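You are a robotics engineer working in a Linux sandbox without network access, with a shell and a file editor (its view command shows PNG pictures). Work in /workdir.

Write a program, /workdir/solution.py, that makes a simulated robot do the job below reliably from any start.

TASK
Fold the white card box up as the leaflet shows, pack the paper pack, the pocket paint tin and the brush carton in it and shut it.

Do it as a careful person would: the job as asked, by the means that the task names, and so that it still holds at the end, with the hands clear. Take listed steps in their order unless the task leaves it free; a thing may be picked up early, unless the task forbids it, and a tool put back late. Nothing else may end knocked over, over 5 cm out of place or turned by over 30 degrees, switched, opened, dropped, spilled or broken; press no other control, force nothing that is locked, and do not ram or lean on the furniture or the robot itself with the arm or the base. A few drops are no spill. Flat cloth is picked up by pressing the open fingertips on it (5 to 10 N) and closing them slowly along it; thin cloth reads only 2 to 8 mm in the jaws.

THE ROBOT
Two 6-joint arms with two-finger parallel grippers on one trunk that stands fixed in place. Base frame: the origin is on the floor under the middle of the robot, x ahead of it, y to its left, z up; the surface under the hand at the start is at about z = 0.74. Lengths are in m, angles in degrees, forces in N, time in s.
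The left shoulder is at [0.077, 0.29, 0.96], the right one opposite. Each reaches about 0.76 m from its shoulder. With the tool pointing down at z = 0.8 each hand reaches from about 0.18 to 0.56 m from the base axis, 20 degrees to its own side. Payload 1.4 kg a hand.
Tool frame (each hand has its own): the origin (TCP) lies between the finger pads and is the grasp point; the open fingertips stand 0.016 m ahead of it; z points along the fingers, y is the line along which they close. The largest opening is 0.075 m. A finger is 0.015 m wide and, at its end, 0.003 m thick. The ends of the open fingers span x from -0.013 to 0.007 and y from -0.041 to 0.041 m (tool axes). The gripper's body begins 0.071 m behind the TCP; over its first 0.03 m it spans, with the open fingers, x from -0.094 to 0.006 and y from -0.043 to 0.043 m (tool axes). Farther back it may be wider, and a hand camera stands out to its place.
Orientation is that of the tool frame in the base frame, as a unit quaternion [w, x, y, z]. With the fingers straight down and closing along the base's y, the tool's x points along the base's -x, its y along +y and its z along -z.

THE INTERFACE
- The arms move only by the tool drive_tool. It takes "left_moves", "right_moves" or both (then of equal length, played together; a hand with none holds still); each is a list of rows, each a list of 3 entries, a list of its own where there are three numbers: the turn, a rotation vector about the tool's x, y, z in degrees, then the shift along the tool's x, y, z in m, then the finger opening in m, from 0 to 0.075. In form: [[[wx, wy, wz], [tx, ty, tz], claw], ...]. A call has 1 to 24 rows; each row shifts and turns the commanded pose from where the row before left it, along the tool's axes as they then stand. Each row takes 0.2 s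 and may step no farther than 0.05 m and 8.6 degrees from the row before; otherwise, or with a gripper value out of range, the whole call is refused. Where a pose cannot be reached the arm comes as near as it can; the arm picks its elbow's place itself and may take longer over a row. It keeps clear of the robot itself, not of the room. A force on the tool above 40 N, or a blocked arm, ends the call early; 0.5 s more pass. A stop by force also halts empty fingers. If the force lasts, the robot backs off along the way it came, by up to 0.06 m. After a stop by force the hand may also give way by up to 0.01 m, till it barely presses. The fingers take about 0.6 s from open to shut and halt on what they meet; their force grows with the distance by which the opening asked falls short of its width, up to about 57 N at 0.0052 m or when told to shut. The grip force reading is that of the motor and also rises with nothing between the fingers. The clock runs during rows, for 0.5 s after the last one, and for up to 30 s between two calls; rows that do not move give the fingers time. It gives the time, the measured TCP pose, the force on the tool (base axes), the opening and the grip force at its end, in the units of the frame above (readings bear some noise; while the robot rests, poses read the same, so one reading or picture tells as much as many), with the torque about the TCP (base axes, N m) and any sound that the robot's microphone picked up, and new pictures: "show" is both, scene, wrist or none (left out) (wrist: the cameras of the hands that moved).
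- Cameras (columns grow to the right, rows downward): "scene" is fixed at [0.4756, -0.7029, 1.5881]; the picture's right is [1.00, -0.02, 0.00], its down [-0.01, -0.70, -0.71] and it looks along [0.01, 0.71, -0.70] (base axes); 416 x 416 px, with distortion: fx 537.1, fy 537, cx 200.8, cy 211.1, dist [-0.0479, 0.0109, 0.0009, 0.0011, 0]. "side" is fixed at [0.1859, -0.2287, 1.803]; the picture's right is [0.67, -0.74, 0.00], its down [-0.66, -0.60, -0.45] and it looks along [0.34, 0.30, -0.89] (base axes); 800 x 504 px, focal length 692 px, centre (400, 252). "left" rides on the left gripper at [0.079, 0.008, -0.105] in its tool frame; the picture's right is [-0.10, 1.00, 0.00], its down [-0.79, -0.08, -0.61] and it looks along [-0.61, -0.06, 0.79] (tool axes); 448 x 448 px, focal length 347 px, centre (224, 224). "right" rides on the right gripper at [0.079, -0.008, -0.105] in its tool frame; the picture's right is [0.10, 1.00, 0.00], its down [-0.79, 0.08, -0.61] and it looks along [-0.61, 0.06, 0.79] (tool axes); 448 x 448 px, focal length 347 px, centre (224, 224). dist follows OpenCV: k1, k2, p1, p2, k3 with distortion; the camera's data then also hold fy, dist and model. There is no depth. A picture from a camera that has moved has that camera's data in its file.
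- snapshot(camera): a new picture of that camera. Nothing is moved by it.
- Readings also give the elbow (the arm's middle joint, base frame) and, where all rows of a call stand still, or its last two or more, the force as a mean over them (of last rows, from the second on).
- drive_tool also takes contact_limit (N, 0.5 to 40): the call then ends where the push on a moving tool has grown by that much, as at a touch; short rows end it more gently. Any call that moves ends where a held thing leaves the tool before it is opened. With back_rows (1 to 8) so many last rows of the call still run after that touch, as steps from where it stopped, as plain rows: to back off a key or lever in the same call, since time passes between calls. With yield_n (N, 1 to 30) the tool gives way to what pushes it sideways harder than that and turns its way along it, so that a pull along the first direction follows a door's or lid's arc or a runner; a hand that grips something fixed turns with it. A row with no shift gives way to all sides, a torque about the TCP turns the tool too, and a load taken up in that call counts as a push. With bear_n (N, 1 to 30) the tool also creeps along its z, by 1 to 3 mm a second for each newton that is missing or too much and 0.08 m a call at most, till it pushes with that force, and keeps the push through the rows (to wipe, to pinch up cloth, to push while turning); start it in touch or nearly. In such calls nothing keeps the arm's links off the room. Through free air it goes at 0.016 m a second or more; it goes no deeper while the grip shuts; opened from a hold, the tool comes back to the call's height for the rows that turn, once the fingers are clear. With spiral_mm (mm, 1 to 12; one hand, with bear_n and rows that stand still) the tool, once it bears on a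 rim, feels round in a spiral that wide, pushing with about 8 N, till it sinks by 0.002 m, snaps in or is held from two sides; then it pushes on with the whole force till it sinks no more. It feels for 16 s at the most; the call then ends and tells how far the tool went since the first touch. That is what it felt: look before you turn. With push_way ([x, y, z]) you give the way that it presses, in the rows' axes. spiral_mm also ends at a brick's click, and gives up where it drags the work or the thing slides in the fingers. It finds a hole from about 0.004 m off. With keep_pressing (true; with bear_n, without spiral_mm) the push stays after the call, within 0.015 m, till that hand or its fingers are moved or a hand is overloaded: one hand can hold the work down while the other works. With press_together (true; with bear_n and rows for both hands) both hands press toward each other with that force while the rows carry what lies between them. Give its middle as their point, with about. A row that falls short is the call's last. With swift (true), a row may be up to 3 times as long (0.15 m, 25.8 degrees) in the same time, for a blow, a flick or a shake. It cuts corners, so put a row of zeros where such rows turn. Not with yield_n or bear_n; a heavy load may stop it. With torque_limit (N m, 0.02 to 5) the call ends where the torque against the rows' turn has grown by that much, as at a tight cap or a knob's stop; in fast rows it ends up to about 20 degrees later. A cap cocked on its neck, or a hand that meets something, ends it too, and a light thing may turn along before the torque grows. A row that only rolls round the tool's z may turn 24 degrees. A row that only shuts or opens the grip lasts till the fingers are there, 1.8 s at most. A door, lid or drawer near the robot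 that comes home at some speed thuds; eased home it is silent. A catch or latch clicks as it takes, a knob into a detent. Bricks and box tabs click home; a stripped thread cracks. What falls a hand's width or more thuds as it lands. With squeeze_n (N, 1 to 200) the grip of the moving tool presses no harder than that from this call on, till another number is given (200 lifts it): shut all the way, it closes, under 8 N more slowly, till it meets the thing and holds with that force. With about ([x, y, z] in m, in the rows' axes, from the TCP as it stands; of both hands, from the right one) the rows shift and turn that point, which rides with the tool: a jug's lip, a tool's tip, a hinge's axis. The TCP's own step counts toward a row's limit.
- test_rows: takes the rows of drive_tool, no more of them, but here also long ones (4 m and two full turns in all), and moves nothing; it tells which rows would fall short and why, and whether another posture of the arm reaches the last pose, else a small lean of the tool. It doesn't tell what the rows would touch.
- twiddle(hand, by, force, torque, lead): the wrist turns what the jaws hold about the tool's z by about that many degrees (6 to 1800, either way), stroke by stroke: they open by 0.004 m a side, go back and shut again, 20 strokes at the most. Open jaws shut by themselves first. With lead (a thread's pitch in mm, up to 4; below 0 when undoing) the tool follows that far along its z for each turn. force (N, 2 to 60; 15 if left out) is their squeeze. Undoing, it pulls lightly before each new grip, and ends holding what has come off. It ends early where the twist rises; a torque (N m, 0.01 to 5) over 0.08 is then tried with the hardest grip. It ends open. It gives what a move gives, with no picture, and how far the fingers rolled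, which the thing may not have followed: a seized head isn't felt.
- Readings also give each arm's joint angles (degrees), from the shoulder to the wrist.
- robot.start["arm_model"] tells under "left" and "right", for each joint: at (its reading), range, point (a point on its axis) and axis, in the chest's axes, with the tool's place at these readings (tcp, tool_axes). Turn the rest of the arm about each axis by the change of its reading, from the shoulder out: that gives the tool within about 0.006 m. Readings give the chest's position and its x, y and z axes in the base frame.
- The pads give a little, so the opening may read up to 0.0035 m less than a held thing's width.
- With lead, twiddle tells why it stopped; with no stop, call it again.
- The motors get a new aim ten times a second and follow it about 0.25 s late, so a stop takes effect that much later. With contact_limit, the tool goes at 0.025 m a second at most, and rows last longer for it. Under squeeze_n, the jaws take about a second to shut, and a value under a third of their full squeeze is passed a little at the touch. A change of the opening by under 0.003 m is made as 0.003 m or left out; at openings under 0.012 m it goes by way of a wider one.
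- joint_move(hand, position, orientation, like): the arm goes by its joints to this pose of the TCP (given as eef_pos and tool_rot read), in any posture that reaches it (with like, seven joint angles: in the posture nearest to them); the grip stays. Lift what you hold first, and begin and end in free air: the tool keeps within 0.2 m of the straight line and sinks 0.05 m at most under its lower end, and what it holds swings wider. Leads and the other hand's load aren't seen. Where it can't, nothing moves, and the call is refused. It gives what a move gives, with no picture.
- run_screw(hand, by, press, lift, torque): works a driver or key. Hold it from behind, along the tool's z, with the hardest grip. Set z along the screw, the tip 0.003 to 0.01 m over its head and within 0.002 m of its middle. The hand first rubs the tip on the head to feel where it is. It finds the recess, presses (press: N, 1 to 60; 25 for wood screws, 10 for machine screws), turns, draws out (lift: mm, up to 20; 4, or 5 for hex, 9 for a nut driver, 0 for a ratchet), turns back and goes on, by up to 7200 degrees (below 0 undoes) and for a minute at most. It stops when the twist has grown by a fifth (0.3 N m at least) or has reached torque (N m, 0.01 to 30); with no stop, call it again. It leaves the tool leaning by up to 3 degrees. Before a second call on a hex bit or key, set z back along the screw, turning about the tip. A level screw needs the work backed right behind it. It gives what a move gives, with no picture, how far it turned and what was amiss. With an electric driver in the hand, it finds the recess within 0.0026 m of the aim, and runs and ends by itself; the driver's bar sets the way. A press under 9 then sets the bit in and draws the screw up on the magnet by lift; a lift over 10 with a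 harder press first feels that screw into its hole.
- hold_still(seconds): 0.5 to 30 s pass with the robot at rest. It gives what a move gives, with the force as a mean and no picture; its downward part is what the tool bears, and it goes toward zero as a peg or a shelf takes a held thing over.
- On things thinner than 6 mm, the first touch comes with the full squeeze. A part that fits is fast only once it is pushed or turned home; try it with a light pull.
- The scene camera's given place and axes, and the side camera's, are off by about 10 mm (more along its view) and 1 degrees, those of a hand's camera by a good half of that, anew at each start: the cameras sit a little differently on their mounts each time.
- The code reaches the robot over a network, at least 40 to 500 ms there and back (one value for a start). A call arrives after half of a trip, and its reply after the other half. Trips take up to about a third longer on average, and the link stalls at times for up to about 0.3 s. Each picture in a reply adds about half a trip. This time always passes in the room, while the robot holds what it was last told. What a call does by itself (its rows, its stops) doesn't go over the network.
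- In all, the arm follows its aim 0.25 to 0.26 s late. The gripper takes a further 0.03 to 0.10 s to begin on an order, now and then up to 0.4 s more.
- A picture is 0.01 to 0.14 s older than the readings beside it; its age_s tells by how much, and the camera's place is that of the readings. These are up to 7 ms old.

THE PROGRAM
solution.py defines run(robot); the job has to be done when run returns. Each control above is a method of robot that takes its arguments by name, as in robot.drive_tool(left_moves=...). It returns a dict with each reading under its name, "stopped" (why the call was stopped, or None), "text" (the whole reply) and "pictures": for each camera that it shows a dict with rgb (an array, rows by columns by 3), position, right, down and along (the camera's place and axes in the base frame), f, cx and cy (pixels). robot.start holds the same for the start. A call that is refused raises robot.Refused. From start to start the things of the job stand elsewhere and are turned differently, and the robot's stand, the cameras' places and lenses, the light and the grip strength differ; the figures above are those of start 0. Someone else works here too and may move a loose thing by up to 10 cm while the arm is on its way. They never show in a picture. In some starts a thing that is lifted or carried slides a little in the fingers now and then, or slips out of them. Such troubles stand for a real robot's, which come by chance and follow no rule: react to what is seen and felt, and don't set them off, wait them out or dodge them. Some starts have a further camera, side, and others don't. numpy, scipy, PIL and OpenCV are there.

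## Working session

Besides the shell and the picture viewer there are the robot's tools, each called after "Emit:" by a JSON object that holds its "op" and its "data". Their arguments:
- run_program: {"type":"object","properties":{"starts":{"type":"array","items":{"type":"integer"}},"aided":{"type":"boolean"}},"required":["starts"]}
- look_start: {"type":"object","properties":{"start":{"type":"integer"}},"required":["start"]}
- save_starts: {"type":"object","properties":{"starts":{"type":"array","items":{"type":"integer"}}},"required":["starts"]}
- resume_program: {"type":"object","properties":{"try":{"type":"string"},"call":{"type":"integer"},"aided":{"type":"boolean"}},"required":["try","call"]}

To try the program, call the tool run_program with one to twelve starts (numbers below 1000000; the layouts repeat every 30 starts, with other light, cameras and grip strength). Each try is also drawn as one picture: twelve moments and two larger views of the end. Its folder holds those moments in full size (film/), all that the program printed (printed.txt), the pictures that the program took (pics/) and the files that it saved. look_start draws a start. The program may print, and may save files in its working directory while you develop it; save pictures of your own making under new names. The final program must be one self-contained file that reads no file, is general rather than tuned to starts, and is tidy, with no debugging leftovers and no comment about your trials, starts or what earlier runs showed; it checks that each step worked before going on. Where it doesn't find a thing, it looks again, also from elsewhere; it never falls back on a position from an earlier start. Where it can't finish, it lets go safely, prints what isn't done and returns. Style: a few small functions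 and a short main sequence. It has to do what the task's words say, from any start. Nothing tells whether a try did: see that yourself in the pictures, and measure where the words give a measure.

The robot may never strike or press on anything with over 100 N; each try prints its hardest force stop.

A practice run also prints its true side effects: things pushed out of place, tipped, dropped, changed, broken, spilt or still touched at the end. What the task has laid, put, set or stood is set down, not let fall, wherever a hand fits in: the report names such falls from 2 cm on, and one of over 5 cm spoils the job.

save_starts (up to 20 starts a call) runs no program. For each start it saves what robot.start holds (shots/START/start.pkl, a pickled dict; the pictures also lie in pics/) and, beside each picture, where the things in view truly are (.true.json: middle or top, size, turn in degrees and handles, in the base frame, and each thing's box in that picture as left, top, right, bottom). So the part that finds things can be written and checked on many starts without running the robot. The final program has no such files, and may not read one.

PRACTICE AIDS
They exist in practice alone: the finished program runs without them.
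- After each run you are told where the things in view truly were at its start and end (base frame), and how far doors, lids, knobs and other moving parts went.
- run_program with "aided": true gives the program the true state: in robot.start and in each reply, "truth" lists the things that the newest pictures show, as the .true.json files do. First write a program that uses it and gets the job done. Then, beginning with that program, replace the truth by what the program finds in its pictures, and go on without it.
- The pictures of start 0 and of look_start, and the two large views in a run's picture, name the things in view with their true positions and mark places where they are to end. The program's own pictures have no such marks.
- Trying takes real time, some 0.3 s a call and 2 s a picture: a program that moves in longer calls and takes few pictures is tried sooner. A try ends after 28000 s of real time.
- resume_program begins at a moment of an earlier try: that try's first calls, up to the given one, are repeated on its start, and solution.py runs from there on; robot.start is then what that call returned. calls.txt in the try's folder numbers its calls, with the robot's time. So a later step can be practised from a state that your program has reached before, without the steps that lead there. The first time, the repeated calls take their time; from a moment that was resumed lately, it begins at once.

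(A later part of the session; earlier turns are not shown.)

View /tmp/a.png

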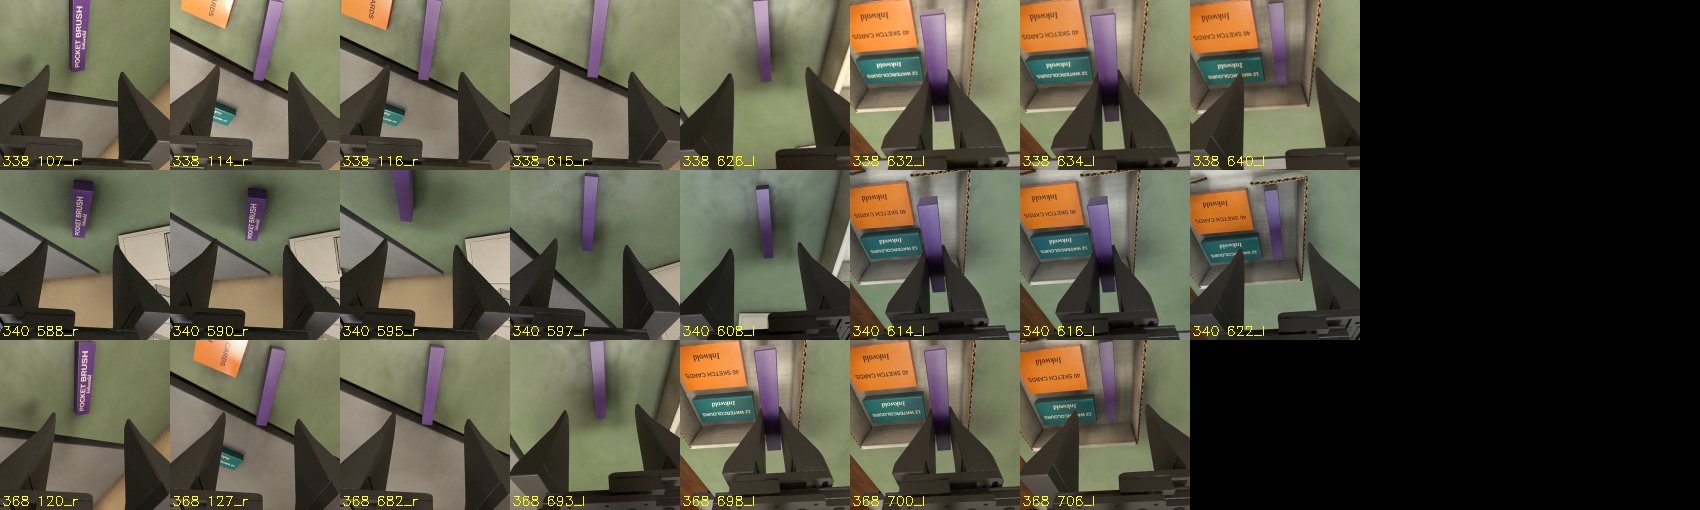

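Emit:
{"op": "run_program", "data": {"starts": [395,396,397,398,399,400,401,402,403,404,407,412]}}

```text
start 395: the program ran to its end; ended at 1209 s after 636 calls; force stops 1, the hardest at 40 N; side effects: none; picture: runs/170_start395/film.png
truly, at the start (base frame, m): white card box middle [0.391, 0.192, 0.741], turned 7.0 degrees; paper pack middle [0.422, -0.097, 0.748], turned 174.0 degrees; white card box inside top [0.391, 0.194, 0.743], turned 7.0 degrees; pocket paint tin middle [0.295, -0.016, 0.749], turned -99.0 degrees; brush carton middle [0.48, -0.009, 0.748], turned 22.0 degrees; white card box left side middle [0.28, 0.179, 0.741], turned to 0.0 degrees (shut 90.0, open 0.0); white card box left back ear middle [0.269, 0.279, 0.741], turned to 0.0 degrees (shut 90.0, open 0.0); white card box back wall middle [0.379, 0.293, 0.741], turned to -0.0 degrees (shut 90.0, open 0.0); white card box inner wall middle [0.41, 0.035, 0.741], turned to -0.0 degrees (shut 90.0, open 0.0); white card box left front ear middle [0.293, 0.077, 0.741], turned to -0.0 degrees (shut 90.0, open 0.0); white card box front wall middle [0.403, 0.091, 0.741], turned to -0.0 degrees (shut 90.0, open 0.0); white card box wall top middle [0.407, 0.063, 0.741], turned to -0.0 degrees (shut 90.0, open 0.0); white card box left lid wing middle [0.267, 0.38, 0.741], turned to 0.0 degrees (shut 90.0, open 0.0); white card box lid middle [0.368, 0.389, 0.741], turned to 0.0 degrees (shut 90.0, open 0.0); white card box right side middle [0.502, 0.205, 0.741], turned to 0.0 degrees (shut 90.0, open 0.0); white card box right back ear middle [0.49, 0.306, 0.741], turned to 0.0 degrees (shut 90.0, open 0.0)
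truly, at the end (base frame, m): white card box middle [0.405, 0.153, 0.741], turned 2.0 degrees; paper pack middle [0.38, 0.187, 0.751], turned -178.0 degrees; white card box inside top [0.405, 0.154, 0.743], turned 2.0 degrees; pocket paint tin middle [0.384, 0.126, 0.752], turned -178.0 degrees; brush carton middle [0.452, 0.159, 0.751], turned -88.0 degrees; white card box left back ear middle [0.344, 0.224, 0.767], turned to 89.4 degrees (shut 90.0, open 0.0); white card box back wall middle [0.402, 0.23, 0.767], turned to 87.5 degrees (shut 90.0, open 0.0); brass thumb nut middle [0.319, 0.75, 0.746], turned -90.0 degrees; white card box left lid wing middle [0.322, 0.154, 0.771], turned to 87.9 degrees (shut 90.0, open 0.0); white card box left side middle [0.318, 0.15, 0.767], turned to 89.5 degrees (shut 90.0, open 0.0); white page block middle [0.484, 0.716, 0.801], turned 0.0 degrees; white card box right back ear middle [0.461, 0.228, 0.767], turned to 89.4 degrees (shut 90.0, open 0.0); white card box lid middle [0.404, 0.16, 0.79], turned to 93.8 degrees (shut 90.0, open 0.0); brass thumb nut middle [0.319, 0.81, 0.746], turned -90.0 degrees; blue divider middle [0.49, 0.761, 0.801], turned 0.0 degrees
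truly, parts that move: white card box left side turns from 90 (shut) to 0 (open) degrees: 0 at the start, 0 to 137 on the way, 89.5 at the end; white card box left back ear turns from 90 (shut) to 0 (open) degrees: 0 at the start, -5 to 160 on the way, 89.4 at the end; white card box back wall turns from 90 (shut) to 0 (open) degrees: -0 at the start, -1.2 to 90.5 on the way, 87.5 at the end; white card box inner wall turns from 90 (shut) to 0 (open) degrees: -0 at the start, -0 to 123.8 on the way, 92.6 at the end; white card box left front ear turns from 90 (shut) to 0 (open) degrees: -0 at the start, -5 to 154.1 on the way, 89.6 at the end; white card box front wall turns from 90 (shut) to 0 (open) degrees: -0 at the start, -0.5 to 91 on the way, 89.5 at the end; white card box wall top turns from 90 (shut) to 0 (open) degrees: -0 at the start, -0.1 to 87.5 on the way, 87.5 at the end; white card box left lid wing turns from 90 (shut) to 0 (open) degrees: 0 at the start, 0 to 153.9 on the way, 87.9 at the end
The box is folded, packed and shut.

start 396: the program ran to its end; ended at 1137 s after 617 calls; force stops 0; side effects: none; picture: runs/170_start396/film.png
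truly, at the start (base frame, m): white card box middle [0.404, 0.084, 0.741], turned 2.0 degrees; paper pack middle [0.381, -0.217, 0.748], turned 167.0 degrees; white card box inside top [0.404, 0.086, 0.743], turned 2.0 degrees; pocket paint tin middle [0.246, -0.172, 0.749], turned -12.0 degrees; brush carton middle [0.505, -0.221, 0.748], turned 44.0 degrees; white card box left side middle [0.292, 0.079, 0.741], turned to 0.0 degrees (shut 90.0, open 0.0); white card box left back ear middle [0.288, 0.18, 0.741], turned to 0.0 degrees (shut 90.0, open 0.0); white card box left front ear middle [0.297, -0.023, 0.741], turned to -0.0 degrees (shut 90.0, open 0.0); white card box inner wall middle [0.41, -0.074, 0.741], turned to -0.0 degrees (shut 90.0, open 0.0); white card box back wall middle [0.4, 0.186, 0.741], turned to -0.0 degrees (shut 90.0, open 0.0); white card box front wall middle [0.408, -0.018, 0.741], turned to -0.0 degrees (shut 90.0, open 0.0); white card box wall top middle [0.409, -0.046, 0.741], turned to -0.0 degrees (shut 90.0, open 0.0); white card box left lid wing middle [0.294, 0.281, 0.741], turned to 0.0 degrees (shut 90.0, open 0.0); white card box lid middle [0.395, 0.282, 0.741], turned to 0.0 degrees (shut 90.0, open 0.0); white card box right side middle [0.515, 0.089, 0.741], turned to 0.0 degrees (shut 90.0, open 0.0); white card box right front ear middle [0.519, -0.014, 0.741], turned to -0.0 degrees (shut 90.0, open 0.0)
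truly, at the end (base frame, m): white card box middle [0.417, 0.146, 0.741], turned 0.0 degrees; paper pack middle [0.394, 0.183, 0.751], turned 178.0 degrees; pocket paint tin middle [0.393, 0.122, 0.752], turned 0.0 degrees; brush carton middle [0.464, 0.146, 0.751], turned -90.0 degrees; brass thumb nut middle [0.269, 0.6, 0.746], turned -90.0 degrees; white page block middle [0.434, 0.566, 0.801], turned 0.0 degrees; brass thumb nut middle [0.269, 0.66, 0.746], turned -90.0 degrees; blue divider middle [0.44, 0.611, 0.801], turned 0.0 degrees; brown page block middle [0.434, 0.654, 0.801], turned 0.0 degrees; slotted block middle [0.434, 0.61, 0.753], turned -90.0 degrees; white card box left back ear middle [0.359, 0.22, 0.767], turned to 89.4 degrees (shut 90.0, open 0.0); white card box back wall middle [0.417, 0.224, 0.767], turned to 87.6 degrees (shut 90.0, open 0.0); white card box left lid wing middle [0.334, 0.152, 0.771], turned to 87.9 degrees (shut 90.0, open 0.0); white card box left side middle [0.33, 0.147, 0.767], turned to 89.7 degrees (shut 90.0, open 0.0); white card box right back ear middle [0.476, 0.22, 0.767], turned to 89.4 degrees (shut 90.0, open 0.0); white card box lid middle [0.417, 0.154, 0.79], turned to 93.9 degrees (shut 90.0, open 0.0)
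truly, parts that move: white card box left side turns from 90 (shut) to 0 (open) degrees: 0 at the start, 0 to 134.6 on the way, 89.7 at the end; white card box left back ear turns from 90 (shut) to 0 (open) degrees: 0 at the start, -0.8 to 160.3 on the way, 89.4 at the end; white card box left front ear turns from 90 (shut) to 0 (open) degrees: -0 at the start, -0.8 to 153.7 on the way, 89.6 at the end; white card box inner wall turns from 90 (shut) to 0 (open) degrees: -0 at the start, -0 to 124.9 on the way, 86.9 at the end; white card box back wall turns from 90 (shut) to 0 (open) degrees: -0 at the start, -1.4 to 90.5 on the way, 87.6 at the end; white card box front wall turns from 90 (shut) to 0 (open) degrees: -0 at the start, -1.9 to 91 on the way, 89.5 at the end; white card box wall top turns from 90 (shut) to 0 (open) degrees: -0 at the start, -0.1 to 93.6 on the way, 93.4 at the end; white card box left lid wing turns from 90 (shut) to 0 (open) degrees: 0 at the start, 0 to 152 on the way, 87.9 at the end
The box is folded, packed and shut.

start 397: the program ran to its end; ended at 1248 s after 629 calls; force stops 0; side effects: none; picture: runs/170_start397/film.png
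truly, at the start (base frame, m): white card box middle [0.442, 0.291, 0.741], turned 141.0 degrees; paper pack middle [0.483, -0.062, 0.748], turned 162.0 degrees; white card box inside top [0.441, 0.289, 0.743], turned 141.0 degrees; pocket paint tin middle [0.327, -0.148, 0.749], turned 128.0 degrees; brush carton middle [0.609, -0.11, 0.748], turned 85.0 degrees; white card box back wall middle [0.379, 0.211, 0.741], turned to -0.0 degrees (shut 90.0, open 0.0); white card box lid middle [0.318, 0.136, 0.741], turned to 0.0 degrees (shut 90.0, open 0.0); white card box right back ear middle [0.292, 0.281, 0.741], turned to 0.0 degrees (shut 90.0, open 0.0); white card box right lid wing middle [0.237, 0.197, 0.741], turned to 0.0 degrees (shut 90.0, open 0.0); white card box left back ear middle [0.466, 0.142, 0.741], turned to 0.0 degrees (shut 90.0, open 0.0); white card box left lid wing middle [0.395, 0.07, 0.741], turned to 0.0 degrees (shut 90.0, open 0.0); white card box lid flap middle [0.261, 0.064, 0.741], turned to 0.0 degrees (shut 90.0, open 0.0); white card box right side middle [0.355, 0.36, 0.741], turned to 0.0 degrees (shut 90.0, open 0.0); white card box left side middle [0.529, 0.221, 0.741], turned to -0.0 degrees (shut 90.0, open 0.0); white card box front wall middle [0.506, 0.37, 0.741], turned to -0.0 degrees (shut 90.0, open 0.0); white card box right front ear middle [0.419, 0.44, 0.741], turned to -0.0 degrees (shut 90.0, open 0.0)
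truly, at the end (base frame, m): white card box middle [0.395, 0.155, 0.741], turned 2.0 degrees; paper pack middle [0.369, 0.19, 0.751], turned -179.0 degrees; white card box inside top [0.395, 0.156, 0.743], turned 2.0 degrees; pocket paint tin middle [0.372, 0.129, 0.752], turned -179.0 degrees; brush carton middle [0.445, 0.164, 0.751], turned -88.0 degrees; white card box left back ear middle [0.334, 0.226, 0.767], turned to 89.5 degrees (shut 90.0, open 0.0); white card box back wall middle [0.392, 0.232, 0.767], turned to 87.6 degrees (shut 90.0, open 0.0); white card box left lid wing middle [0.312, 0.157, 0.769], turned to 87.9 degrees (shut 90.0, open 0.0); white page block middle [0.484, 0.666, 0.801], turned 0.0 degrees; white card box left side middle [0.308, 0.152, 0.767], turned to 89.7 degrees (shut 90.0, open 0.0); white card box right back ear middle [0.451, 0.23, 0.767], turned to 89.4 degrees (shut 90.0, open 0.0); white card box lid middle [0.394, 0.162, 0.788], turned to 94.9 degrees (shut 90.0, open 0.0); blue divider middle [0.49, 0.711, 0.801], turned 0.0 degrees; slotted block middle [0.484, 0.71, 0.753], turned -90.0 degrees
truly, parts that move: white card box back wall turns from 90 (shut) to 0 (open) degrees: -0 at the start, -1.2 to 90.5 on the way, 87.6 at the end; white card box lid turns from 90 (shut) to 0 (open) degrees: 0 at the start, -1.2 to 94.9 on the way, 94.9 at the end; white card box right back ear turns from 90 (shut) to 0 (open) degrees: 0 at the start, -9.8 to 163.7 on the way, 89.4 at the end; white card box right lid wing turns from 90 (shut) to 0 (open) degrees: 0 at the start, 0 to 160.7 on the way, 89.5 at the end; white card box left back ear turns from 90 (shut) to 0 (open) degrees: 0 at the start, -7.7 to 160.1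 on the way, 89.5 at the end; white card box left lid wing turns from 90 (shut) to 0 (open) degrees: 0 at the start, 0 to 152.6 on the way, 87.9 at the end; white card box lid flap turns from 90 (shut) to 0 (open) degrees: 0 at the start, 0 to 107.3 on the way, 83.5 at the end; white card box right side turns from 90 (shut) to 0 (open) degrees: 0 at the start, 0 to 139.3 on the way, 89.7 at the end
The box is folded, packed and shut.

start 398: the program ran to its end; ended at 1257 s after 669 calls; force stops 1, the hardest at 40 N; side effects: none; picture: runs/170_start398/film.png
truly, at the start (base frame, m): white card box middle [0.443, 0.182, 0.741], turned 10.0 degrees; paper pack middle [0.426, -0.094, 0.748], turned -82.0 degrees; white card box inside top [0.442, 0.183, 0.743], turned 10.0 degrees; pocket paint tin middle [0.323, -0.041, 0.749], turned -122.0 degrees; brush carton middle [0.584, -0.065, 0.748], turned 116.0 degrees; white card box left side middle [0.333, 0.162, 0.741], turned to 0.0 degrees (shut 90.0, open 0.0); white card box left front ear middle [0.351, 0.061, 0.741], turned to -0.0 degrees (shut 90.0, open 0.0); white card box left back ear middle [0.315, 0.262, 0.741], turned to 0.0 degrees (shut 90.0, open 0.0); white card box front wall middle [0.46, 0.081, 0.741], turned to -0.0 degrees (shut 90.0, open 0.0); white card box wall top middle [0.465, 0.053, 0.741], turned to -0.0 degrees (shut 90.0, open 0.0); white card box inner wall middle [0.47, 0.026, 0.741], turned to 0.0 degrees (shut 90.0, open 0.0); white card box back wall middle [0.425, 0.282, 0.741], turned to -0.0 degrees (shut 90.0, open 0.0); white card box left lid wing middle [0.308, 0.362, 0.741], turned to 0.0 degrees (shut 90.0, open 0.0); white card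 box right side middle [0.553, 0.201, 0.741], turned to 0.0 degrees (shut 90.0, open 0.0); white card box right front ear middle [0.57, 0.1, 0.741], turned to -0.0 degrees (shut 90.0, open 0.0); white card box lid middle [0.408, 0.377, 0.741], turned to 0.0 degrees (shut 90.0, open 0.0)
truly, at the end (base frame, m): white card box middle [0.411, 0.149, 0.741], turned 1.0 degrees; paper pack middle [0.387, 0.184, 0.751], turned -179.0 degrees; white card box inside top [0.411, 0.15, 0.743], turned 1.0 degrees; pocket paint tin middle [0.388, 0.121, 0.752], turned -179.0 degrees; brush carton middle [0.459, 0.15, 0.751], turned -89.0 degrees; white card box left back ear middle [0.351, 0.221, 0.767], turned to 89.4 degrees (shut 90.0, open 0.0); brass thumb nut middle [0.319, 0.75, 0.746], turned -90.0 degrees; white card box back wall middle [0.41, 0.226, 0.767], turned to 87.6 degrees (shut 90.0, open 0.0); white page block middle [0.484, 0.716, 0.801], turned 0.0 degrees; white card box left side middle [0.324, 0.147, 0.767], turned to 89.6 degrees (shut 90.0, open 0.0); white card box right back ear middle [0.469, 0.223, 0.767], turned to 89.4 degrees (shut 90.0, open 0.0); white card box lid middle [0.411, 0.156, 0.79], turned to 94.0 degrees (shut 90.0, open 0.0); brass thumb nut middle [0.319, 0.81, 0.746], turned -90.0 degrees; blue divider middle [0.49, 0.761, 0.801], turned 0.0 degrees
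truly, parts that move: white card box left side turns from 90 (shut) to 0 (open) degrees: 0 at the start, 0 to 134.2 on the way, 89.6 at the end; white card box left front ear turns from 90 (shut) to 0 (open) degrees: -0 at the start, -0.8 to 154.1 on the way, 89.6 at the end; white card box left back ear turns from 90 (shut) to 0 (open) degrees: 0 at the start, -0.6 to 160.2 on the way, 89.4 at the end; white card box front wall turns from 90 (shut) to 0 (open) degrees: -0 at the start, -0.8 to 90.9 on the way, 89.5 at the end; white card box wall top turns from 90 (shut) to 0 (open) degrees: -0 at the start, -0.1 to 92.9 on the way, 92.7 at the end; white card box inner wall turns from 90 (shut) to 0 (open) degrees: 0 at the start, 0 to 123.4 on the way, 87.5 at the end; white card box back wall turns from 90 (shut) to 0 (open) degrees: -0 at the start, -1.3 to 90.5 on the way, 87.6 at the end; white card box left lid wing turns from 90 (shut) to 0 (open) degrees: 0 at the start, 0 to 152.1 on the way, 88.4 at the end
The box is folded, packed and shut.

start 399: the program ran to its end; ended at 1180 s after 639 calls; force stops 0; side effects: none; picture: runs/170_start399/film.png
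truly, at the start (base frame, m): white card box middle [0.425, 0.239, 0.741], turned 24.0 degrees; paper pack middle [0.473, -0.033, 0.748], turned -101.0 degrees; white card box inside top [0.424, 0.241, 0.743], turned 24.0 degrees; pocket paint tin middle [0.459, -0.133, 0.749], turned -178.0 degrees; brush carton middle [0.588, -0.001, 0.748], turned 91.0 degrees; white card box left side middle [0.323, 0.193, 0.741], turned to 0.0 degrees (shut 90.0, open 0.0); white card box left back ear middle [0.282, 0.286, 0.741], turned to 0.0 degrees (shut 90.0, open 0.0); white card box left front ear middle [0.365, 0.1, 0.741], turned to -0.0 degrees (shut 90.0, open 0.0); white card box back wall middle [0.384, 0.332, 0.741], turned to -0.0 degrees (shut 90.0, open 0.0); white card box front wall middle [0.467, 0.146, 0.741], turned to -0.0 degrees (shut 90.0, open 0.0); white card box wall top middle [0.478, 0.12, 0.741], turned to -0.0 degrees (shut 90.0, open 0.0); white card box inner wall middle [0.49, 0.095, 0.741], turned to 0.0 degrees (shut 90.0, open 0.0); white card box left lid wing middle [0.251, 0.381, 0.741], turned to 0.0 degrees (shut 90.0, open 0.0); white card box right side middle [0.527, 0.285, 0.741], turned to -0.0 degrees (shut 90.0, open 0.0); white card box lid middle [0.344, 0.42, 0.741], turned to 0.0 degrees (shut 90.0, open 0.0); white card box right back ear middle [0.486, 0.377, 0.741], turned to 0.0 degrees (shut 90.0, open 0.0)
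truly, at the end (base frame, m): white card box middle [0.399, 0.158, 0.741], turned 2.0 degrees; paper pack middle [0.375, 0.193, 0.751], turned -178.0 degrees; white card box inside top [0.399, 0.159, 0.743], turned 2.0 degrees; pocket paint tin middle [0.378, 0.134, 0.752], turned -177.0 degrees; brush carton middle [0.447, 0.165, 0.751], turned -88.0 degrees; white card box left back ear middle [0.338, 0.229, 0.767], turned to 89.6 degrees (shut 90.0, open 0.0); white card box back wall middle [0.396, 0.234, 0.767], turned to 89.4 degrees (shut 90.0, open 0.0); white card box left lid wing middle [0.317, 0.158, 0.77], turned to 87.9 degrees (shut 90.0, open 0.0); white card box left side middle [0.313, 0.154, 0.767], turned to 89.5 degrees (shut 90.0, open 0.0); white card box right back ear middle [0.455, 0.233, 0.767], turned to 89.6 degrees (shut 90.0, open 0.0); white card box lid middle [0.399, 0.163, 0.789], turned to 92.9 degrees (shut 90.0, open 0.0); white page block middle [0.484, 0.716, 0.801], turned 0.0 degrees
truly, parts that move: white card box left side turns from 90 (shut) to 0 (open) degrees: 0 at the start, 0 to 138.8 on the way, 89.5 at the end; white card box left back ear turns from 90 (shut) to 0 (open) degrees: 0 at the start, -8.7 to 159.9 on the way, 89.6 at the end; white card box left front ear turns from 90 (shut) to 0 (open) degrees: -0 at the start, -8.7 to 154 on the way, 89.6 at the end; white card box back wall turns from 90 (shut) to 0 (open) degrees: -0 at the start, -1.2 to 90.5 on the way, 89.4 at the end; white card box front wall turns from 90 (shut) to 0 (open) degrees: -0 at the start, -1 to 91.4 on the way, 89.5 at the end; white card box wall top turns from 90 (shut) to 0 (open) degrees: -0 at the start, -0 to 92 on the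 way, 91.6 at the end; white card box inner wall turns from 90 (shut) to 0 (open) degrees: 0 at the start, 0 to 122.7 on the way, 88.5 at the end; white card box left lid wing turns from 90 (shut) to 0 (open) degrees: 0 at the start, 0 to 155.1 on the way, 87.9 at the end
The box is folded, packed and shut.

start 400: the program ran to its end; ended at 1250 s after 603 calls; force stops 0; side effects: none; picture: runs/170_start400/film.png
truly, at the start (base frame, m): white card box middle [0.391, 0.192, 0.741], turned -25.0 degrees; paper pack middle [0.427, -0.098, 0.748], turned -151.0 degrees; white card box inside top [0.392, 0.194, 0.743], turned -25.0 degrees; pocket paint tin middle [0.3, -0.127, 0.749], turned -124.0 degrees; brush carton middle [0.561, -0.11, 0.748], turned 144.0 degrees; white card box left side middle [0.29, 0.239, 0.741], turned to -0.0 degrees (shut 90.0, open 0.0); white card box left front ear middle [0.247, 0.146, 0.741], turned to -0.0 degrees (shut 90.0, open 0.0); white card box front wall middle [0.349, 0.1, 0.741], turned to -0.0 degrees (shut 90.0, open 0.0); white card box left back ear middle [0.333, 0.331, 0.741], turned to 0.0 degrees (shut 90.0, open 0.0); white card box back wall middle [0.434, 0.285, 0.741], turned to -0.0 degrees (shut 90.0, open 0.0); white card box wall top middle [0.337, 0.074, 0.741], turned to -0.0 degrees (shut 90.0, open 0.0); white card box inner wall middle [0.325, 0.049, 0.741], turned to 0.0 degrees (shut 90.0, open 0.0); white card box right side middle [0.493, 0.145, 0.741], turned to 0.0 degrees (shut 90.0, open 0.0); white card box right front ear middle [0.45, 0.052, 0.741], turned to -0.0 degrees (shut 90.0, open 0.0); white card box right back ear middle [0.535, 0.237, 0.741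], turned to 0.0 degrees (shut 90.0, open 0.0); white card box left lid wing middle [0.384, 0.417, 0.741], turned to 0.0 degrees (shut 90.0, open 0.0)
truly, at the end (base frame, m): white card box middle [0.39, 0.166, 0.741], turned 0.0 degrees; pocket paint tin middle [0.366, 0.139, 0.752], turned -179.0 degrees; brush carton middle [0.439, 0.171, 0.751], turned 91.0 degrees; white card box left back ear middle [0.331, 0.239, 0.767], turned to 89.5 degrees (shut 90.0, open 0.0); brass thumb nut middle [0.319, 0.7, 0.746], turned -90.0 degrees; white card box back wall middle [0.389, 0.243, 0.767], turned to 89.1 degrees (shut 90.0, open 0.0); white card box left lid wing middle [0.307, 0.169, 0.769], turned to 87.9 degrees (shut 90.0, open 0.0); white card box left side middle [0.303, 0.165, 0.767], turned to 89.5 degrees (shut 90.0, open 0.0); white page block middle [0.484, 0.666, 0.801], turned 0.0 degrees; white card box right back ear middle [0.448, 0.239, 0.767], turned to 89.5 degrees (shut 90.0, open 0.0); white card box lid middle [0.39, 0.171, 0.788], turned to 93.4 degrees (shut 90.0, open 0.0); blue divider middle [0.49, 0.711, 0.801], turned 0.0 degrees; slotted block middle [0.484, 0.71, 0.753], turned -90.0 degrees; brown page block middle [0.484, 0.754, 0.801], turned 0.0 degrees
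truly, parts that move: white card box left side turns from 90 (shut) to 0 (open) degrees: -0 at the start, -0 to 136.9 on the way, 89.5 at the end; white card box left front ear turns from 90 (shut) to 0 (open) degrees: -0 at the start, -4.8 to 154.5 on the way, 89.6 at the end; white card box front wall turns from 90 (shut) to 0 (open) degrees: -0 at the start, -1 to 92.2 on the way, 89.5 at the end; white card box left back ear turns from 90 (shut) to 0 (open) degrees: 0 at the start, -4.8 to 159.9 on the way, 89.5 at the end; white card box back wall turns from 90 (shut) to 0 (open) degrees: -0 at the start, -3.7 to 90.5 on the way, 89.1 at the end; white card box wall top turns from 90 (shut) to 0 (open) degrees: -0 at the start, -0.2 to 92.3 on the way, 92 at the end; white card box inner wall turns from 90 (shut) to 0 (open) degrees: 0 at the start, 0 to 123.7 on the way, 88.2 at the end; white card box right side turns from 90 (shut) to 0 (open) degrees: 0 at the start, 0 to 139.7 on the way, 89.5 at the end
The box is folded, packed and shut.

start 401: the program ran to its end; ended at 1094 s after 598 calls; force stops 0; side effects: none; picture: runs/170_start401/film.png
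truly, at the start (base frame, m): white card box middle [0.421, 0.152, 0.741], turned -10.0 degrees; paper pack middle [0.46, -0.205, 0.748], turned 109.0 degrees; white card box inside top [0.421, 0.154, 0.743], turned -10.0 degrees; pocket paint tin middle [0.306, -0.154, 0.749], turned -74.0 degrees; brush carton middle [0.62, -0.094, 0.748], turned 22.0 degrees; white card box left front ear middle [0.294, 0.07, 0.741], turned to -0.0 degrees (shut 90.0, open 0.0); white card box left side middle [0.311, 0.171, 0.741], turned to 0.0 degrees (shut 90.0, open 0.0); white card box front wall middle [0.404, 0.052, 0.741], turned to -0.0 degrees (shut 90.0, open 0.0); white card box wall top middle [0.399, 0.024, 0.741], turned to -0.0 degrees (shut 90.0, open 0.0); white card box inner wall middle [0.395, -0.004, 0.741], turned to 0.0 degrees (shut 90.0, open 0.0); white card box left back ear middle [0.328, 0.271, 0.741], turned to 0.0 degrees (shut 90.0, open 0.0); white card box back wall middle [0.438, 0.253, 0.741], turned to -0.0 degrees (shut 90.0, open 0.0); white card box right front ear middle [0.514, 0.033, 0.741], turned to -0.0 degrees (shut 90.0, open 0.0); white card box right side middle [0.531, 0.134, 0.741], turned to 0.0 degrees (shut 90.0, open 0.0); white card box left lid wing middle [0.355, 0.368, 0.741], turned to 0.0 degrees (shut 90.0, open 0.0); white card box right back ear middle [0.548, 0.234, 0.741], turned to 0.0 degrees (shut 90.0, open 0.0)
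truly, at the end (base frame, m): white card box middle [0.401, 0.141, 0.741], turned -2.0 degrees; paper pack middle [0.382, 0.178, 0.751], turned 178.0 degrees; white card box inside top [0.401, 0.143, 0.743], turned -2.0 degrees; pocket paint tin middle [0.377, 0.119, 0.752], turned 180.0 degrees; brush carton middle [0.451, 0.148, 0.751], turned -91.0 degrees; brass thumb nut middle [0.319, 0.65, 0.746], turned -90.0 degrees; brass thumb nut middle [0.319, 0.71, 0.746], turned -90.0 degrees; white page block middle [0.484, 0.616, 0.801], turned 0.0 degrees; white card box left back ear middle [0.345, 0.216, 0.767], turned to 89.6 degrees (shut 90.0, open 0.0); blue divider middle [0.49, 0.661, 0.801], turned 0.0 degrees; white card box back wall middle [0.403, 0.218, 0.767], turned to 89.8 degrees (shut 90.0, open 0.0); brown page block middle [0.484, 0.704, 0.801], turned 0.0 degrees; slotted block middle [0.484, 0.66, 0.753], turned -90.0 degrees; white card box left lid wing middle [0.319, 0.146, 0.769], turned to 87.9 degrees (shut 90.0, open 0.0); white card box left side middle [0.315, 0.143, 0.767], turned to 89.5 degrees (shut 90.0, open 0.0); white card box right back ear middle [0.462, 0.213, 0.767], turned to 89.6 degrees (shut 90.0, open 0.0)
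truly, parts that move: white card box left front ear turns from 90 (shut) to 0 (open) degrees: -0 at the start, -9 to 154.2 on the way, 89.6 at the end; white card box left side turns from 90 (shut) to 0 (open) degrees: 0 at the start, 0 to 138.9 on the way, 89.5 at the end; white card box front wall turns from 90 (shut) to 0 (open) degrees: -0 at the start, -0.4 to 91.6 on the way, 89.5 at the end; white card box wall top turns from 90 (shut) to 0 (open) degrees: -0 at the start, -0.1 to 91.9 on the way, 91.7 at the end; white card box inner wall turns from 90 (shut) to 0 (open) degrees: 0 at the start, 0 to 122.9 on the way, 88.6 at the end; white card box left back ear turns from 90 (shut) to 0 (open) degrees: 0 at the start, -9 to 159.9 on the way, 89.6 at the end; white card box back wall turns from 90 (shut) to 0 (open) degrees: -0 at the start, -1.1 to 90.5 on the way, 89.8 at the end; white card box right front ear turns from 90 (shut) to 0 (open) degrees: -0 at the start, -10.5 to 155.1 on the way, 89.6 at the end
The box is folded, packed and shut.

start 402: the program ran to its end; ended at 1281 s after 640 calls; force stops 0; side effects: none; picture: runs/170_start402/film.png
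truly, at the start (base frame, m): white card box middle [0.342, 0.115, 0.741], turned -3.0 degrees; paper pack middle [0.318, -0.156, 0.748], turned 8.0 degrees; white card box inside top [0.342, 0.117, 0.743], turned -3.0 degrees; pocket paint tin middle [0.545, -0.07, 0.749], turned -37.0 degrees; brush carton middle [0.427, -0.21, 0.748], turned 120.0 degrees; white card box back wall middle [0.347, 0.217, 0.741], turned to -0.0 degrees (shut 90.0, open 0.0); white card box right back ear middle [0.458, 0.211, 0.741], turned to 0.0 degrees (shut 90.0, open 0.0); white card box right side middle [0.454, 0.109, 0.741], turned to 0.0 degrees (shut 90.0, open 0.0); white card box left back ear middle [0.236, 0.222, 0.741], turned to 0.0 degrees (shut 90.0, open 0.0); white card box lid middle [0.352, 0.313, 0.741], turned to 0.0 degrees (shut 90.0, open 0.0); white card box left side middle [0.231, 0.121, 0.741], turned to 0.0 degrees (shut 90.0, open 0.0); white card box right lid wing middle [0.453, 0.311, 0.741], turned to 0.0 degrees (shut 90.0, open 0.0); white card box front wall middle [0.337, 0.013, 0.741], turned to -0.0 degrees (shut 90.0, open 0.0); white card box inner wall middle [0.334, -0.043, 0.741], turned to -0.0 degrees (shut 90.0, open 0.0); white card box left lid wing middle [0.251, 0.321, 0.741], turned to 0.0 degrees (shut 90.0, open 0.0); white card box wall top middle [0.336, -0.015, 0.741], turned to -0.0 degrees (shut 90.0, open 0.0)
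truly, at the end (base frame, m): white card box middle [0.413, 0.152, 0.741], turned 1.0 degrees; paper pack middle [0.39, 0.188, 0.751], turned 1.0 degrees; pocket paint tin middle [0.392, 0.125, 0.752], turned 1.0 degrees; brush carton middle [0.462, 0.149, 0.751], turned 91.0 degrees; brass thumb nut middle [0.269, 0.65, 0.746], turned -90.0 degrees; white page block middle [0.434, 0.616, 0.801], turned 0.0 degrees; blue divider middle [0.44, 0.661, 0.801], turned 0.0 degrees; white card box left back ear middle [0.353, 0.225, 0.767], turned to 89.4 degrees (shut 90.0, open 0.0); brown page block middle [0.434, 0.704, 0.801], turned 0.0 degrees; slotted block middle [0.434, 0.66, 0.753], turned -90.0 degrees; white card box back wall middle [0.412, 0.23, 0.767], turned to 87.5 degrees (shut 90.0, open 0.0); white card box left lid wing middle [0.331, 0.155, 0.771], turned to 90.1 degrees (shut 90.0, open 0.0); white card box left side middle [0.327, 0.151, 0.767], turned to 89.5 degrees (shut 90.0, open 0.0); white card box right back ear middle [0.471, 0.227, 0.767], turned to 89.4 degrees (shut 90.0, open 0.0); white card box lid middle [0.413, 0.159, 0.791], turned to 93.2 degrees (shut 90.0, open 0.0)
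truly, parts that move: white card box back wall turns from 90 (shut) to 0 (open) degrees: -0 at the start, -1.2 to 90.5 on the way, 87.5 at the end; white card box right back ear turns from 90 (shut) to 0 (open) degrees: 0 at the start, -13.2 to 160.3 on the way, 89.4 at the end; white card box right side turns from 90 (shut) to 0 (open) degrees: 0 at the start, 0 to 140.9 on the way, 89.5 at the end; white card box left back ear turns from 90 (shut) to 0 (open) degrees: 0 at the start, -9.2 to 160.3 on the way, 89.4 at the end; white card box lid turns from 90 (shut) to 0 (open) degrees: 0 at the start, -1.8 to 93.3 on the way, 93.2 at the end; white card box left side turns from 90 (shut) to 0 (open) degrees: 0 at the start, 0 to 139 on the way, 89.5 at the end; white card box right lid wing turns from 90 (shut) to 0 (open) degrees: 0 at the start, 0 to 162.6 on the way, 89.7 at the end; white card box front wall turns from 90 (shut) to 0 (open) degrees: -0 at the start, -0.8 to 91.1 on the way, 89.5 at the end
The box is folded, packed and shut.

start 403: the program ran to its end; ended at 1357 s after 679 calls; force stops 0; side effects: none; picture: runs/170_start403/film.png
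truly, at the start (base frame, m): white card box middle [0.427, 0.237, 0.741], turned -1.0 degrees; paper pack middle [0.522, -0.031, 0.748], turned 60.0 degrees; white card box inside top [0.427, 0.239, 0.743], turned -1.0 degrees; pocket paint tin middle [0.375, -0.078, 0.749], turned -45.0 degrees; brush carton middle [0.656, -0.029, 0.748], turned 82.0 degrees; white card box left side middle [0.315, 0.239, 0.741], turned to 0.0 degrees (shut 90.0, open 0.0); white card box left back ear middle [0.316, 0.34, 0.741], turned to 0.0 degrees (shut 90.0, open 0.0); white card box left front ear middle [0.314, 0.136, 0.741], turned to -0.0 degrees (shut 90.0, open 0.0); white card box back wall middle [0.428, 0.339, 0.741], turned to -0.0 degrees (shut 90.0, open 0.0); white card box front wall middle [0.426, 0.136, 0.741], turned to -0.0 degrees (shut 90.0, open 0.0); white card box left lid wing middle [0.327, 0.44, 0.741], turned to 0.0 degrees (shut 90.0, open 0.0); white card box wall top middle [0.425, 0.107, 0.741], turned to -0.0 degrees (shut 90.0, open 0.0); white card box inner wall middle [0.425, 0.079, 0.741], turned to -0.0 degrees (shut 90.0, open 0.0); white card box lid middle [0.429, 0.436, 0.741], turned to 0.0 degrees (shut 90.0, open 0.0); white card box right side middle [0.538, 0.236, 0.741], turned to 0.0 degrees (shut 90.0, open 0.0); white card box right back ear middle [0.539, 0.338, 0.741], turned to 0.0 degrees (shut 90.0, open 0.0)
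truly, at the end (base frame, m): white card box middle [0.406, 0.152, 0.741], turned 0.0 degrees; paper pack middle [0.385, 0.188, 0.751], turned 0.0 degrees; white card box inside top [0.406, 0.154, 0.743], turned 0.0 degrees; pocket paint tin middle [0.385, 0.125, 0.752], turned 0.0 degrees; brush carton middle [0.457, 0.155, 0.751], turned -89.0 degrees; white card box left back ear middle [0.348, 0.225, 0.767], turned to 89.4 degrees (shut 90.0, open 0.0); white card box back wall middle [0.406, 0.23, 0.767], turned to 87.5 degrees (shut 90.0, open 0.0); white card box left lid wing middle [0.324, 0.156, 0.771], turned to 89.5 degrees (shut 90.0, open 0.0); white card box left side middle [0.32, 0.152, 0.767], turned to 89.7 degrees (shut 90.0, open 0.0); white card box right back ear middle [0.465, 0.225, 0.767], turned to 89.4 degrees (shut 90.0, open 0.0); white card box lid middle [0.406, 0.159, 0.79], turned to 93.6 degrees (shut 90.0, open 0.0); white page block middle [0.534, 0.716, 0.801], turned 0.0 degrees
truly, parts that move: white card box left side turns from 90 (shut) to 0 (open) degrees: 0 at the start, 0 to 138.6 on the way, 89.7 at the end; white card box left back ear turns from 90 (shut) to 0 (open) degrees: 0 at the start, -8.3 to 160.3 on the way, 89.4 at the end; white card box left front ear turns from 90 (shut) to 0 (open) degrees: -0 at the start, -8.3 to 153.7 on the way, 89.6 at the end; white card box back wall turns from 90 (shut) to 0 (open) degrees: -0 at the start, -2.1 to 90.5 on the way, 87.5 at the end; white card box front wall turns from 90 (shut) to 0 (open) degrees: -0 at the start, -2.1 to 92.5 on the way, 89.5 at the end; white card box left lid wing turns from 90 (shut) to 0 (open) degrees: 0 at the start, 0 to 154.5 on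 the way, 89.5 at the end; white card box wall top turns from 90 (shut) to 0 (open) degrees: -0 at the start, -0.1 to 93.7 on the way, 93.4 at the end; white card box inner wall turns from 90 (shut) to 0 (open) degrees: -0 at the start, -0 to 123.7 on the way, 86.8 at the end
The box is folded, packed and shut.

start 404: the program ran to its end; ended at 1408 s after 620 calls; force stops 0; side effects: none; picture: runs/170_start404/film.png
truly, at the start (base frame, m): white card box middle [0.503, 0.072, 0.741], turned 23.0 degrees; paper pack middle [0.725, -0.119, 0.748], turned -118.0 degrees; white card box inside top [0.503, 0.074, 0.743], turned 23.0 degrees; pocket paint tin middle [0.46, -0.169, 0.749], turned 161.0 degrees; brush carton middle [0.605, -0.227, 0.748], turned 26.0 degrees; white card box left back ear middle [0.362, 0.123, 0.741], turned to 0.0 degrees (shut 90.0, open 0.0); white card box left side middle [0.4, 0.029, 0.741], turned to 0.0 degrees (shut 90.0, open 0.0); white card box left front ear middle [0.44, -0.065, 0.741], turned to -0.0 degrees (shut 90.0, open 0.0); white card box left lid wing middle [0.333, 0.219, 0.741], turned to 0.0 degrees (shut 90.0, open 0.0); white card box back wall middle [0.464, 0.166, 0.741], turned to -0.0 degrees (shut 90.0, open 0.0); white card box inner wall middle [0.564, -0.073, 0.741], turned to -0.0 degrees (shut 90.0, open 0.0); white card box wall top middle [0.554, -0.048, 0.741], turned to -0.0 degrees (shut 90.0, open 0.0); white card box lid middle [0.427, 0.255, 0.741], turned to -0.0 degrees (shut 90.0, open 0.0); white card box front wall middle [0.543, -0.022, 0.741], turned to -0.0 degrees (shut 90.0, open 0.0); white card box lid flap middle [0.392, 0.34, 0.741], turned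 to 0.0 degrees (shut 90.0, open 0.0); white card box right back ear middle [0.567, 0.209, 0.741], turned to 0.0 degrees (shut 90.0, open 0.0)
truly, at the end (base frame, m): white card box middle [0.41, 0.154, 0.741], turned 1.0 degrees; white card box inside top [0.41, 0.156, 0.743], turned 1.0 degrees; pocket paint tin middle [0.384, 0.125, 0.752], turned -178.0 degrees; brush carton middle [0.46, 0.156, 0.751], turned -88.0 degrees; brass thumb nut middle [0.419, 0.6, 0.746], turned -90.0 degrees; white card box left back ear middle [0.35, 0.226, 0.766], turned to 89.5 degrees (shut 90.0, open 0.0); brass thumb nut middle [0.419, 0.66, 0.746], turned -90.0 degrees; white card box back wall middle [0.409, 0.232, 0.767], turned to 87.5 degrees (shut 90.0, open 0.0); white card box left lid wing middle [0.327, 0.157, 0.771], turned to 87.9 degrees (shut 90.0, open 0.0); white card box left side middle [0.323, 0.153, 0.767], turned to 90.0 degrees (shut 90.0, open 0.0); white card box right back ear middle [0.467, 0.228, 0.767], turned to 89.4 degrees (shut 90.0, open 0.0); white card box lid middle [0.41, 0.161, 0.79], turned to 93.5 degrees (shut 90.0, open 0.0); white page block middle [0.584, 0.566, 0.801], turned 0.0 degrees; blue divider middle [0.59, 0.611, 0.801], turned 0.0 degrees
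truly, parts that move: white card box left back ear turns from 90 (shut) to 0 (open) degrees: 0 at the start, -5.5 to 160.2 on the way, 89.5 at the end; white card box left side turns from 90 (shut) to 0 (open) degrees: 0 at the start, 0 to 137.2 on the way, 90 at the end; white card box left front ear turns from 90 (shut) to 0 (open) degrees: -0 at the start, -5.5 to 154.3 on the way, 89.6 at the end; white card box left lid wing turns from 90 (shut) to 0 (open) degrees: 0 at the start, 0 to 151.6 on the way, 87.9 at the end; white card box back wall turns from 90 (shut) to 0 (open) degrees: -0 at the start, -1.2 to 90.5 on the way, 87.5 at the end; white card box inner wall turns from 90 (shut) to 0 (open) degrees: -0 at the start, -0 to 123.8 on the way, 89.7 at the end; white card box wall top turns from 90 (shut) to 0 (open) degrees: -0 at the start, -0.1 to 89.9 on the way, 89.5 at the end; white card box lid turns from 90 (shut) to 0 (open) degrees: -0 at the start, -0.9 to 93.5 on the way, 93.5 at the end
The box is folded, packed and shut.

start 407: the program ran to its end; ended at 1235 s after 644 calls; force stops 0; side effects: none; picture: runs/170_start407/film.png
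truly, at the start (base frame, m): white card box middle [0.52, 0.152, 0.741], turned 15.0 degrees; paper pack middle [0.694, -0.084, 0.748], turned -22.0 degrees; white card box inside top [0.52, 0.153, 0.743], turned 15.0 degrees; pocket paint tin middle [0.362, -0.041, 0.749], turned 110.0 degrees; brush carton middle [0.5, -0.11, 0.748], turned -145.0 degrees; white card box left side middle [0.412, 0.123, 0.741], turned to 0.0 degrees (shut 90.0, open 0.0); white card box left back ear middle [0.386, 0.221, 0.741], turned to 0.0 degrees (shut 90.0, open 0.0); white card box left front ear middle [0.439, 0.024, 0.741], turned to -0.0 degrees (shut 90.0, open 0.0); white card box left lid wing middle [0.371, 0.32, 0.741], turned to 0.0 degrees (shut 90.0, open 0.0); white card box back wall middle [0.494, 0.25, 0.741], turned to -0.0 degrees (shut 90.0, open 0.0); white card box front wall middle [0.546, 0.053, 0.741], turned to -0.0 degrees (shut 90.0, open 0.0); white card box wall top middle [0.554, 0.026, 0.741], turned to -0.0 degrees (shut 90.0, open 0.0); white card box lid middle [0.469, 0.343, 0.741], turned to 0.0 degrees (shut 90.0, open 0.0); white card box inner wall middle [0.561, -0.001, 0.741], turned to 0.0 degrees (shut 90.0, open 0.0); white card box right side middle [0.628, 0.18, 0.741], turned to 0.0 degrees (shut 90.0, open 0.0); white card box right back ear middle [0.602, 0.278, 0.741], turned to 0.0 degrees (shut 90.0, open 0.0)
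truly, at the end (base frame, m): white card box middle [0.411, 0.148, 0.741], turned -1.0 degrees; paper pack middle [0.394, 0.183, 0.751], turned -1.0 degrees; white card box inside top [0.411, 0.15, 0.743], turned -1.0 degrees; pocket paint tin middle [0.389, 0.12, 0.752], turned -1.0 degrees; brush carton middle [0.463, 0.149, 0.751], turned 89.0 degrees; white card box left back ear middle [0.354, 0.223, 0.767], turned to 89.4 degrees (shut 90.0, open 0.0); brass thumb nut middle [0.369, 0.7, 0.746], turned -90.0 degrees; white card box back wall middle [0.413, 0.226, 0.767], turned to 87.6 degrees (shut 90.0, open 0.0); white card box left lid wing middle [0.329, 0.155, 0.769], turned to 88.7 degrees (shut 90.0, open 0.0); white card box left side middle [0.324, 0.15, 0.767], turned to 89.7 degrees (shut 90.0, open 0.0); brass thumb nut middle [0.369, 0.76, 0.746], turned -90.0 degrees; white page block middle [0.534, 0.666, 0.801], turned 0.0 degrees; white card box right back ear middle [0.471, 0.22, 0.767], turned to 89.4 degrees (shut 90.0, open 0.0); white card box lid middle [0.411, 0.155, 0.788], turned to 94.8 degrees (shut 90.0, open 0.0); blue divider middle [0.54, 0.711, 0.801], turned 0.0 degrees
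truly, parts that move: white card box left side turns from 90 (shut) to 0 (open) degrees: 0 at the start, 0 to 135.6 on the way, 89.7 at the end; white card box left back ear turns from 90 (shut) to 0 (open) degrees: 0 at the start, -2.4 to 160.1 on the way, 89.4 at the end; white card box left front ear turns from 90 (shut) to 0 (open) degrees: -0 at the start, -2.4 to 153.8 on the way, 89.6 at the end; white card box left lid wing turns from 90 (shut) to 0 (open) degrees: 0 at the start, 0 to 152.6 on the way, 88.7 at the end; white card box back wall turns from 90 (shut) to 0 (open) degrees: -0 at the start, -1.3 to 90.5 on the way, 87.6 at the end; white card box front wall turns from 90 (shut) to 0 (open) degrees: -0 at the start, -0.9 to 91.1 on the way, 89.5 at the end; white card box wall top turns from 90 (shut) to 0 (open) degrees: -0 at the start, -0.1 to 93.8 on the way, 93.6 at the end; white card box lid turns from 90 (shut) to 0 (open) degrees: 0 at the start, -0.8 to 94.8 on the way, 94.8 at the end
The box is folded, packed and shut.

start 412: the program ran to its end; ended at 1252 s after 642 calls; force stops 0; side effects: none; picture: runs/170_start412/film.png
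truly, at the start (base frame, m): white card box middle [0.505, 0.028, 0.741], turned 20.0 degrees; paper pack middle [0.567, -0.235, 0.748], turned -63.0 degrees; white card box inside top [0.504, 0.03, 0.743], turned 20.0 degrees; pocket paint tin middle [0.429, -0.227, 0.749], turned 159.0 degrees; brush carton middle [0.698, -0.277, 0.748], turned 180.0 degrees; white card box left back ear middle [0.366, 0.086, 0.741], turned to 0.0 degrees (shut 90.0, open 0.0); white card box left side middle [0.399, -0.009, 0.741], turned to 0.0 degrees (shut 90.0, open 0.0); white card box left lid wing middle [0.342, 0.184, 0.741], turned to 0.0 degrees (shut 90.0, open 0.0); white card box left front ear middle [0.434, -0.106, 0.741], turned to -0.0 degrees (shut 90.0, open 0.0); white card box back wall middle [0.47, 0.124, 0.741], turned to -0.0 degrees (shut 90.0, open 0.0); white card box lid middle [0.438, 0.215, 0.741], turned to 0.0 degrees (shut 90.0, open 0.0); white card box inner wall middle [0.558, -0.121, 0.741], turned to 0.0 degrees (shut 90.0, open 0.0); white card box wall top middle [0.548, -0.095, 0.741], turned to -0.0 degrees (shut 90.0, open 0.0); white card box front wall middle [0.539, -0.068, 0.741], turned to -0.0 degrees (shut 90.0, open 0.0); white card box lid flap middle [0.407, 0.301, 0.741], turned to 0.0 degrees (shut 90.0, open 0.0); white card box right back ear middle [0.576, 0.161, 0.741], turned to 0.0 degrees (shut 90.0, open 0.0)
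truly, at the end (base frame, m): white card box middle [0.411, 0.145, 0.741], turned 0.0 degrees; paper pack middle [0.389, 0.179, 0.751], turned 0.0 degrees; white card box inside top [0.411, 0.147, 0.743], turned 0.0 degrees; pocket paint tin middle [0.389, 0.119, 0.752], turned -179.0 degrees; brush carton middle [0.458, 0.143, 0.751], turned 89.0 degrees; brass thumb nut middle [0.419, 0.6, 0.746], turned -90.0 degrees; white card box left back ear middle [0.353, 0.219, 0.767], turned to 89.4 degrees (shut 90.0, open 0.0); white card box back wall middle [0.411, 0.223, 0.767], turned to 87.6 degrees (shut 90.0, open 0.0); white card box left lid wing middle [0.329, 0.15, 0.769], turned to 89.4 degrees (shut 90.0, open 0.0); white card box left side middle [0.324, 0.145, 0.767], turned to 89.7 degrees (shut 90.0, open 0.0); white card box right back ear middle [0.47, 0.218, 0.767], turned to 89.4 degrees (shut 90.0, open 0.0); white page block middle [0.584, 0.566, 0.801], turned 0.0 degrees; white card box lid middle [0.411, 0.152, 0.788], turned to 94.9 degrees (shut 90.0, open 0.0); blue divider middle [0.59, 0.611, 0.801], turned 0.0 degrees
truly, parts that move: white card box left back ear turns from 90 (shut) to 0 (open) degrees: 0 at the start, -6.5 to 160.3 on the way, 89.4 at the end; white card box left side turns from 90 (shut) to 0 (open) degrees: 0 at the start, 0 to 137.7 on the way, 89.7 at the end; white card box left lid wing turns from 90 (shut) to 0 (open) degrees: 0 at the start, 0 to 154.4 on the way, 89.4 at the end; white card box left front ear turns from 90 (shut) to 0 (open) degrees: -0 at the start, -6.5 to 153.7 on the way, 89.6 at the end; white card box back wall turns from 90 (shut) to 0 (open) degrees: -0 at the start, -1.2 to 90.5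 on the way, 87.6 at the end; white card box lid turns from 90 (shut) to 0 (open) degrees: 0 at the start, -1.1 to 95 on the way, 94.9 at the end; white card box inner wall turns from 90 (shut) to 0 (open) degrees: 0 at the start, 0 to 122.9 on the way, 86.7 at the end; white card box wall top turns from 90 (shut) to 0 (open) degrees: -0 at the start, -0.1 to 93.8 on the way, 93.7 at the end
The box is folded, packed and shut.
```

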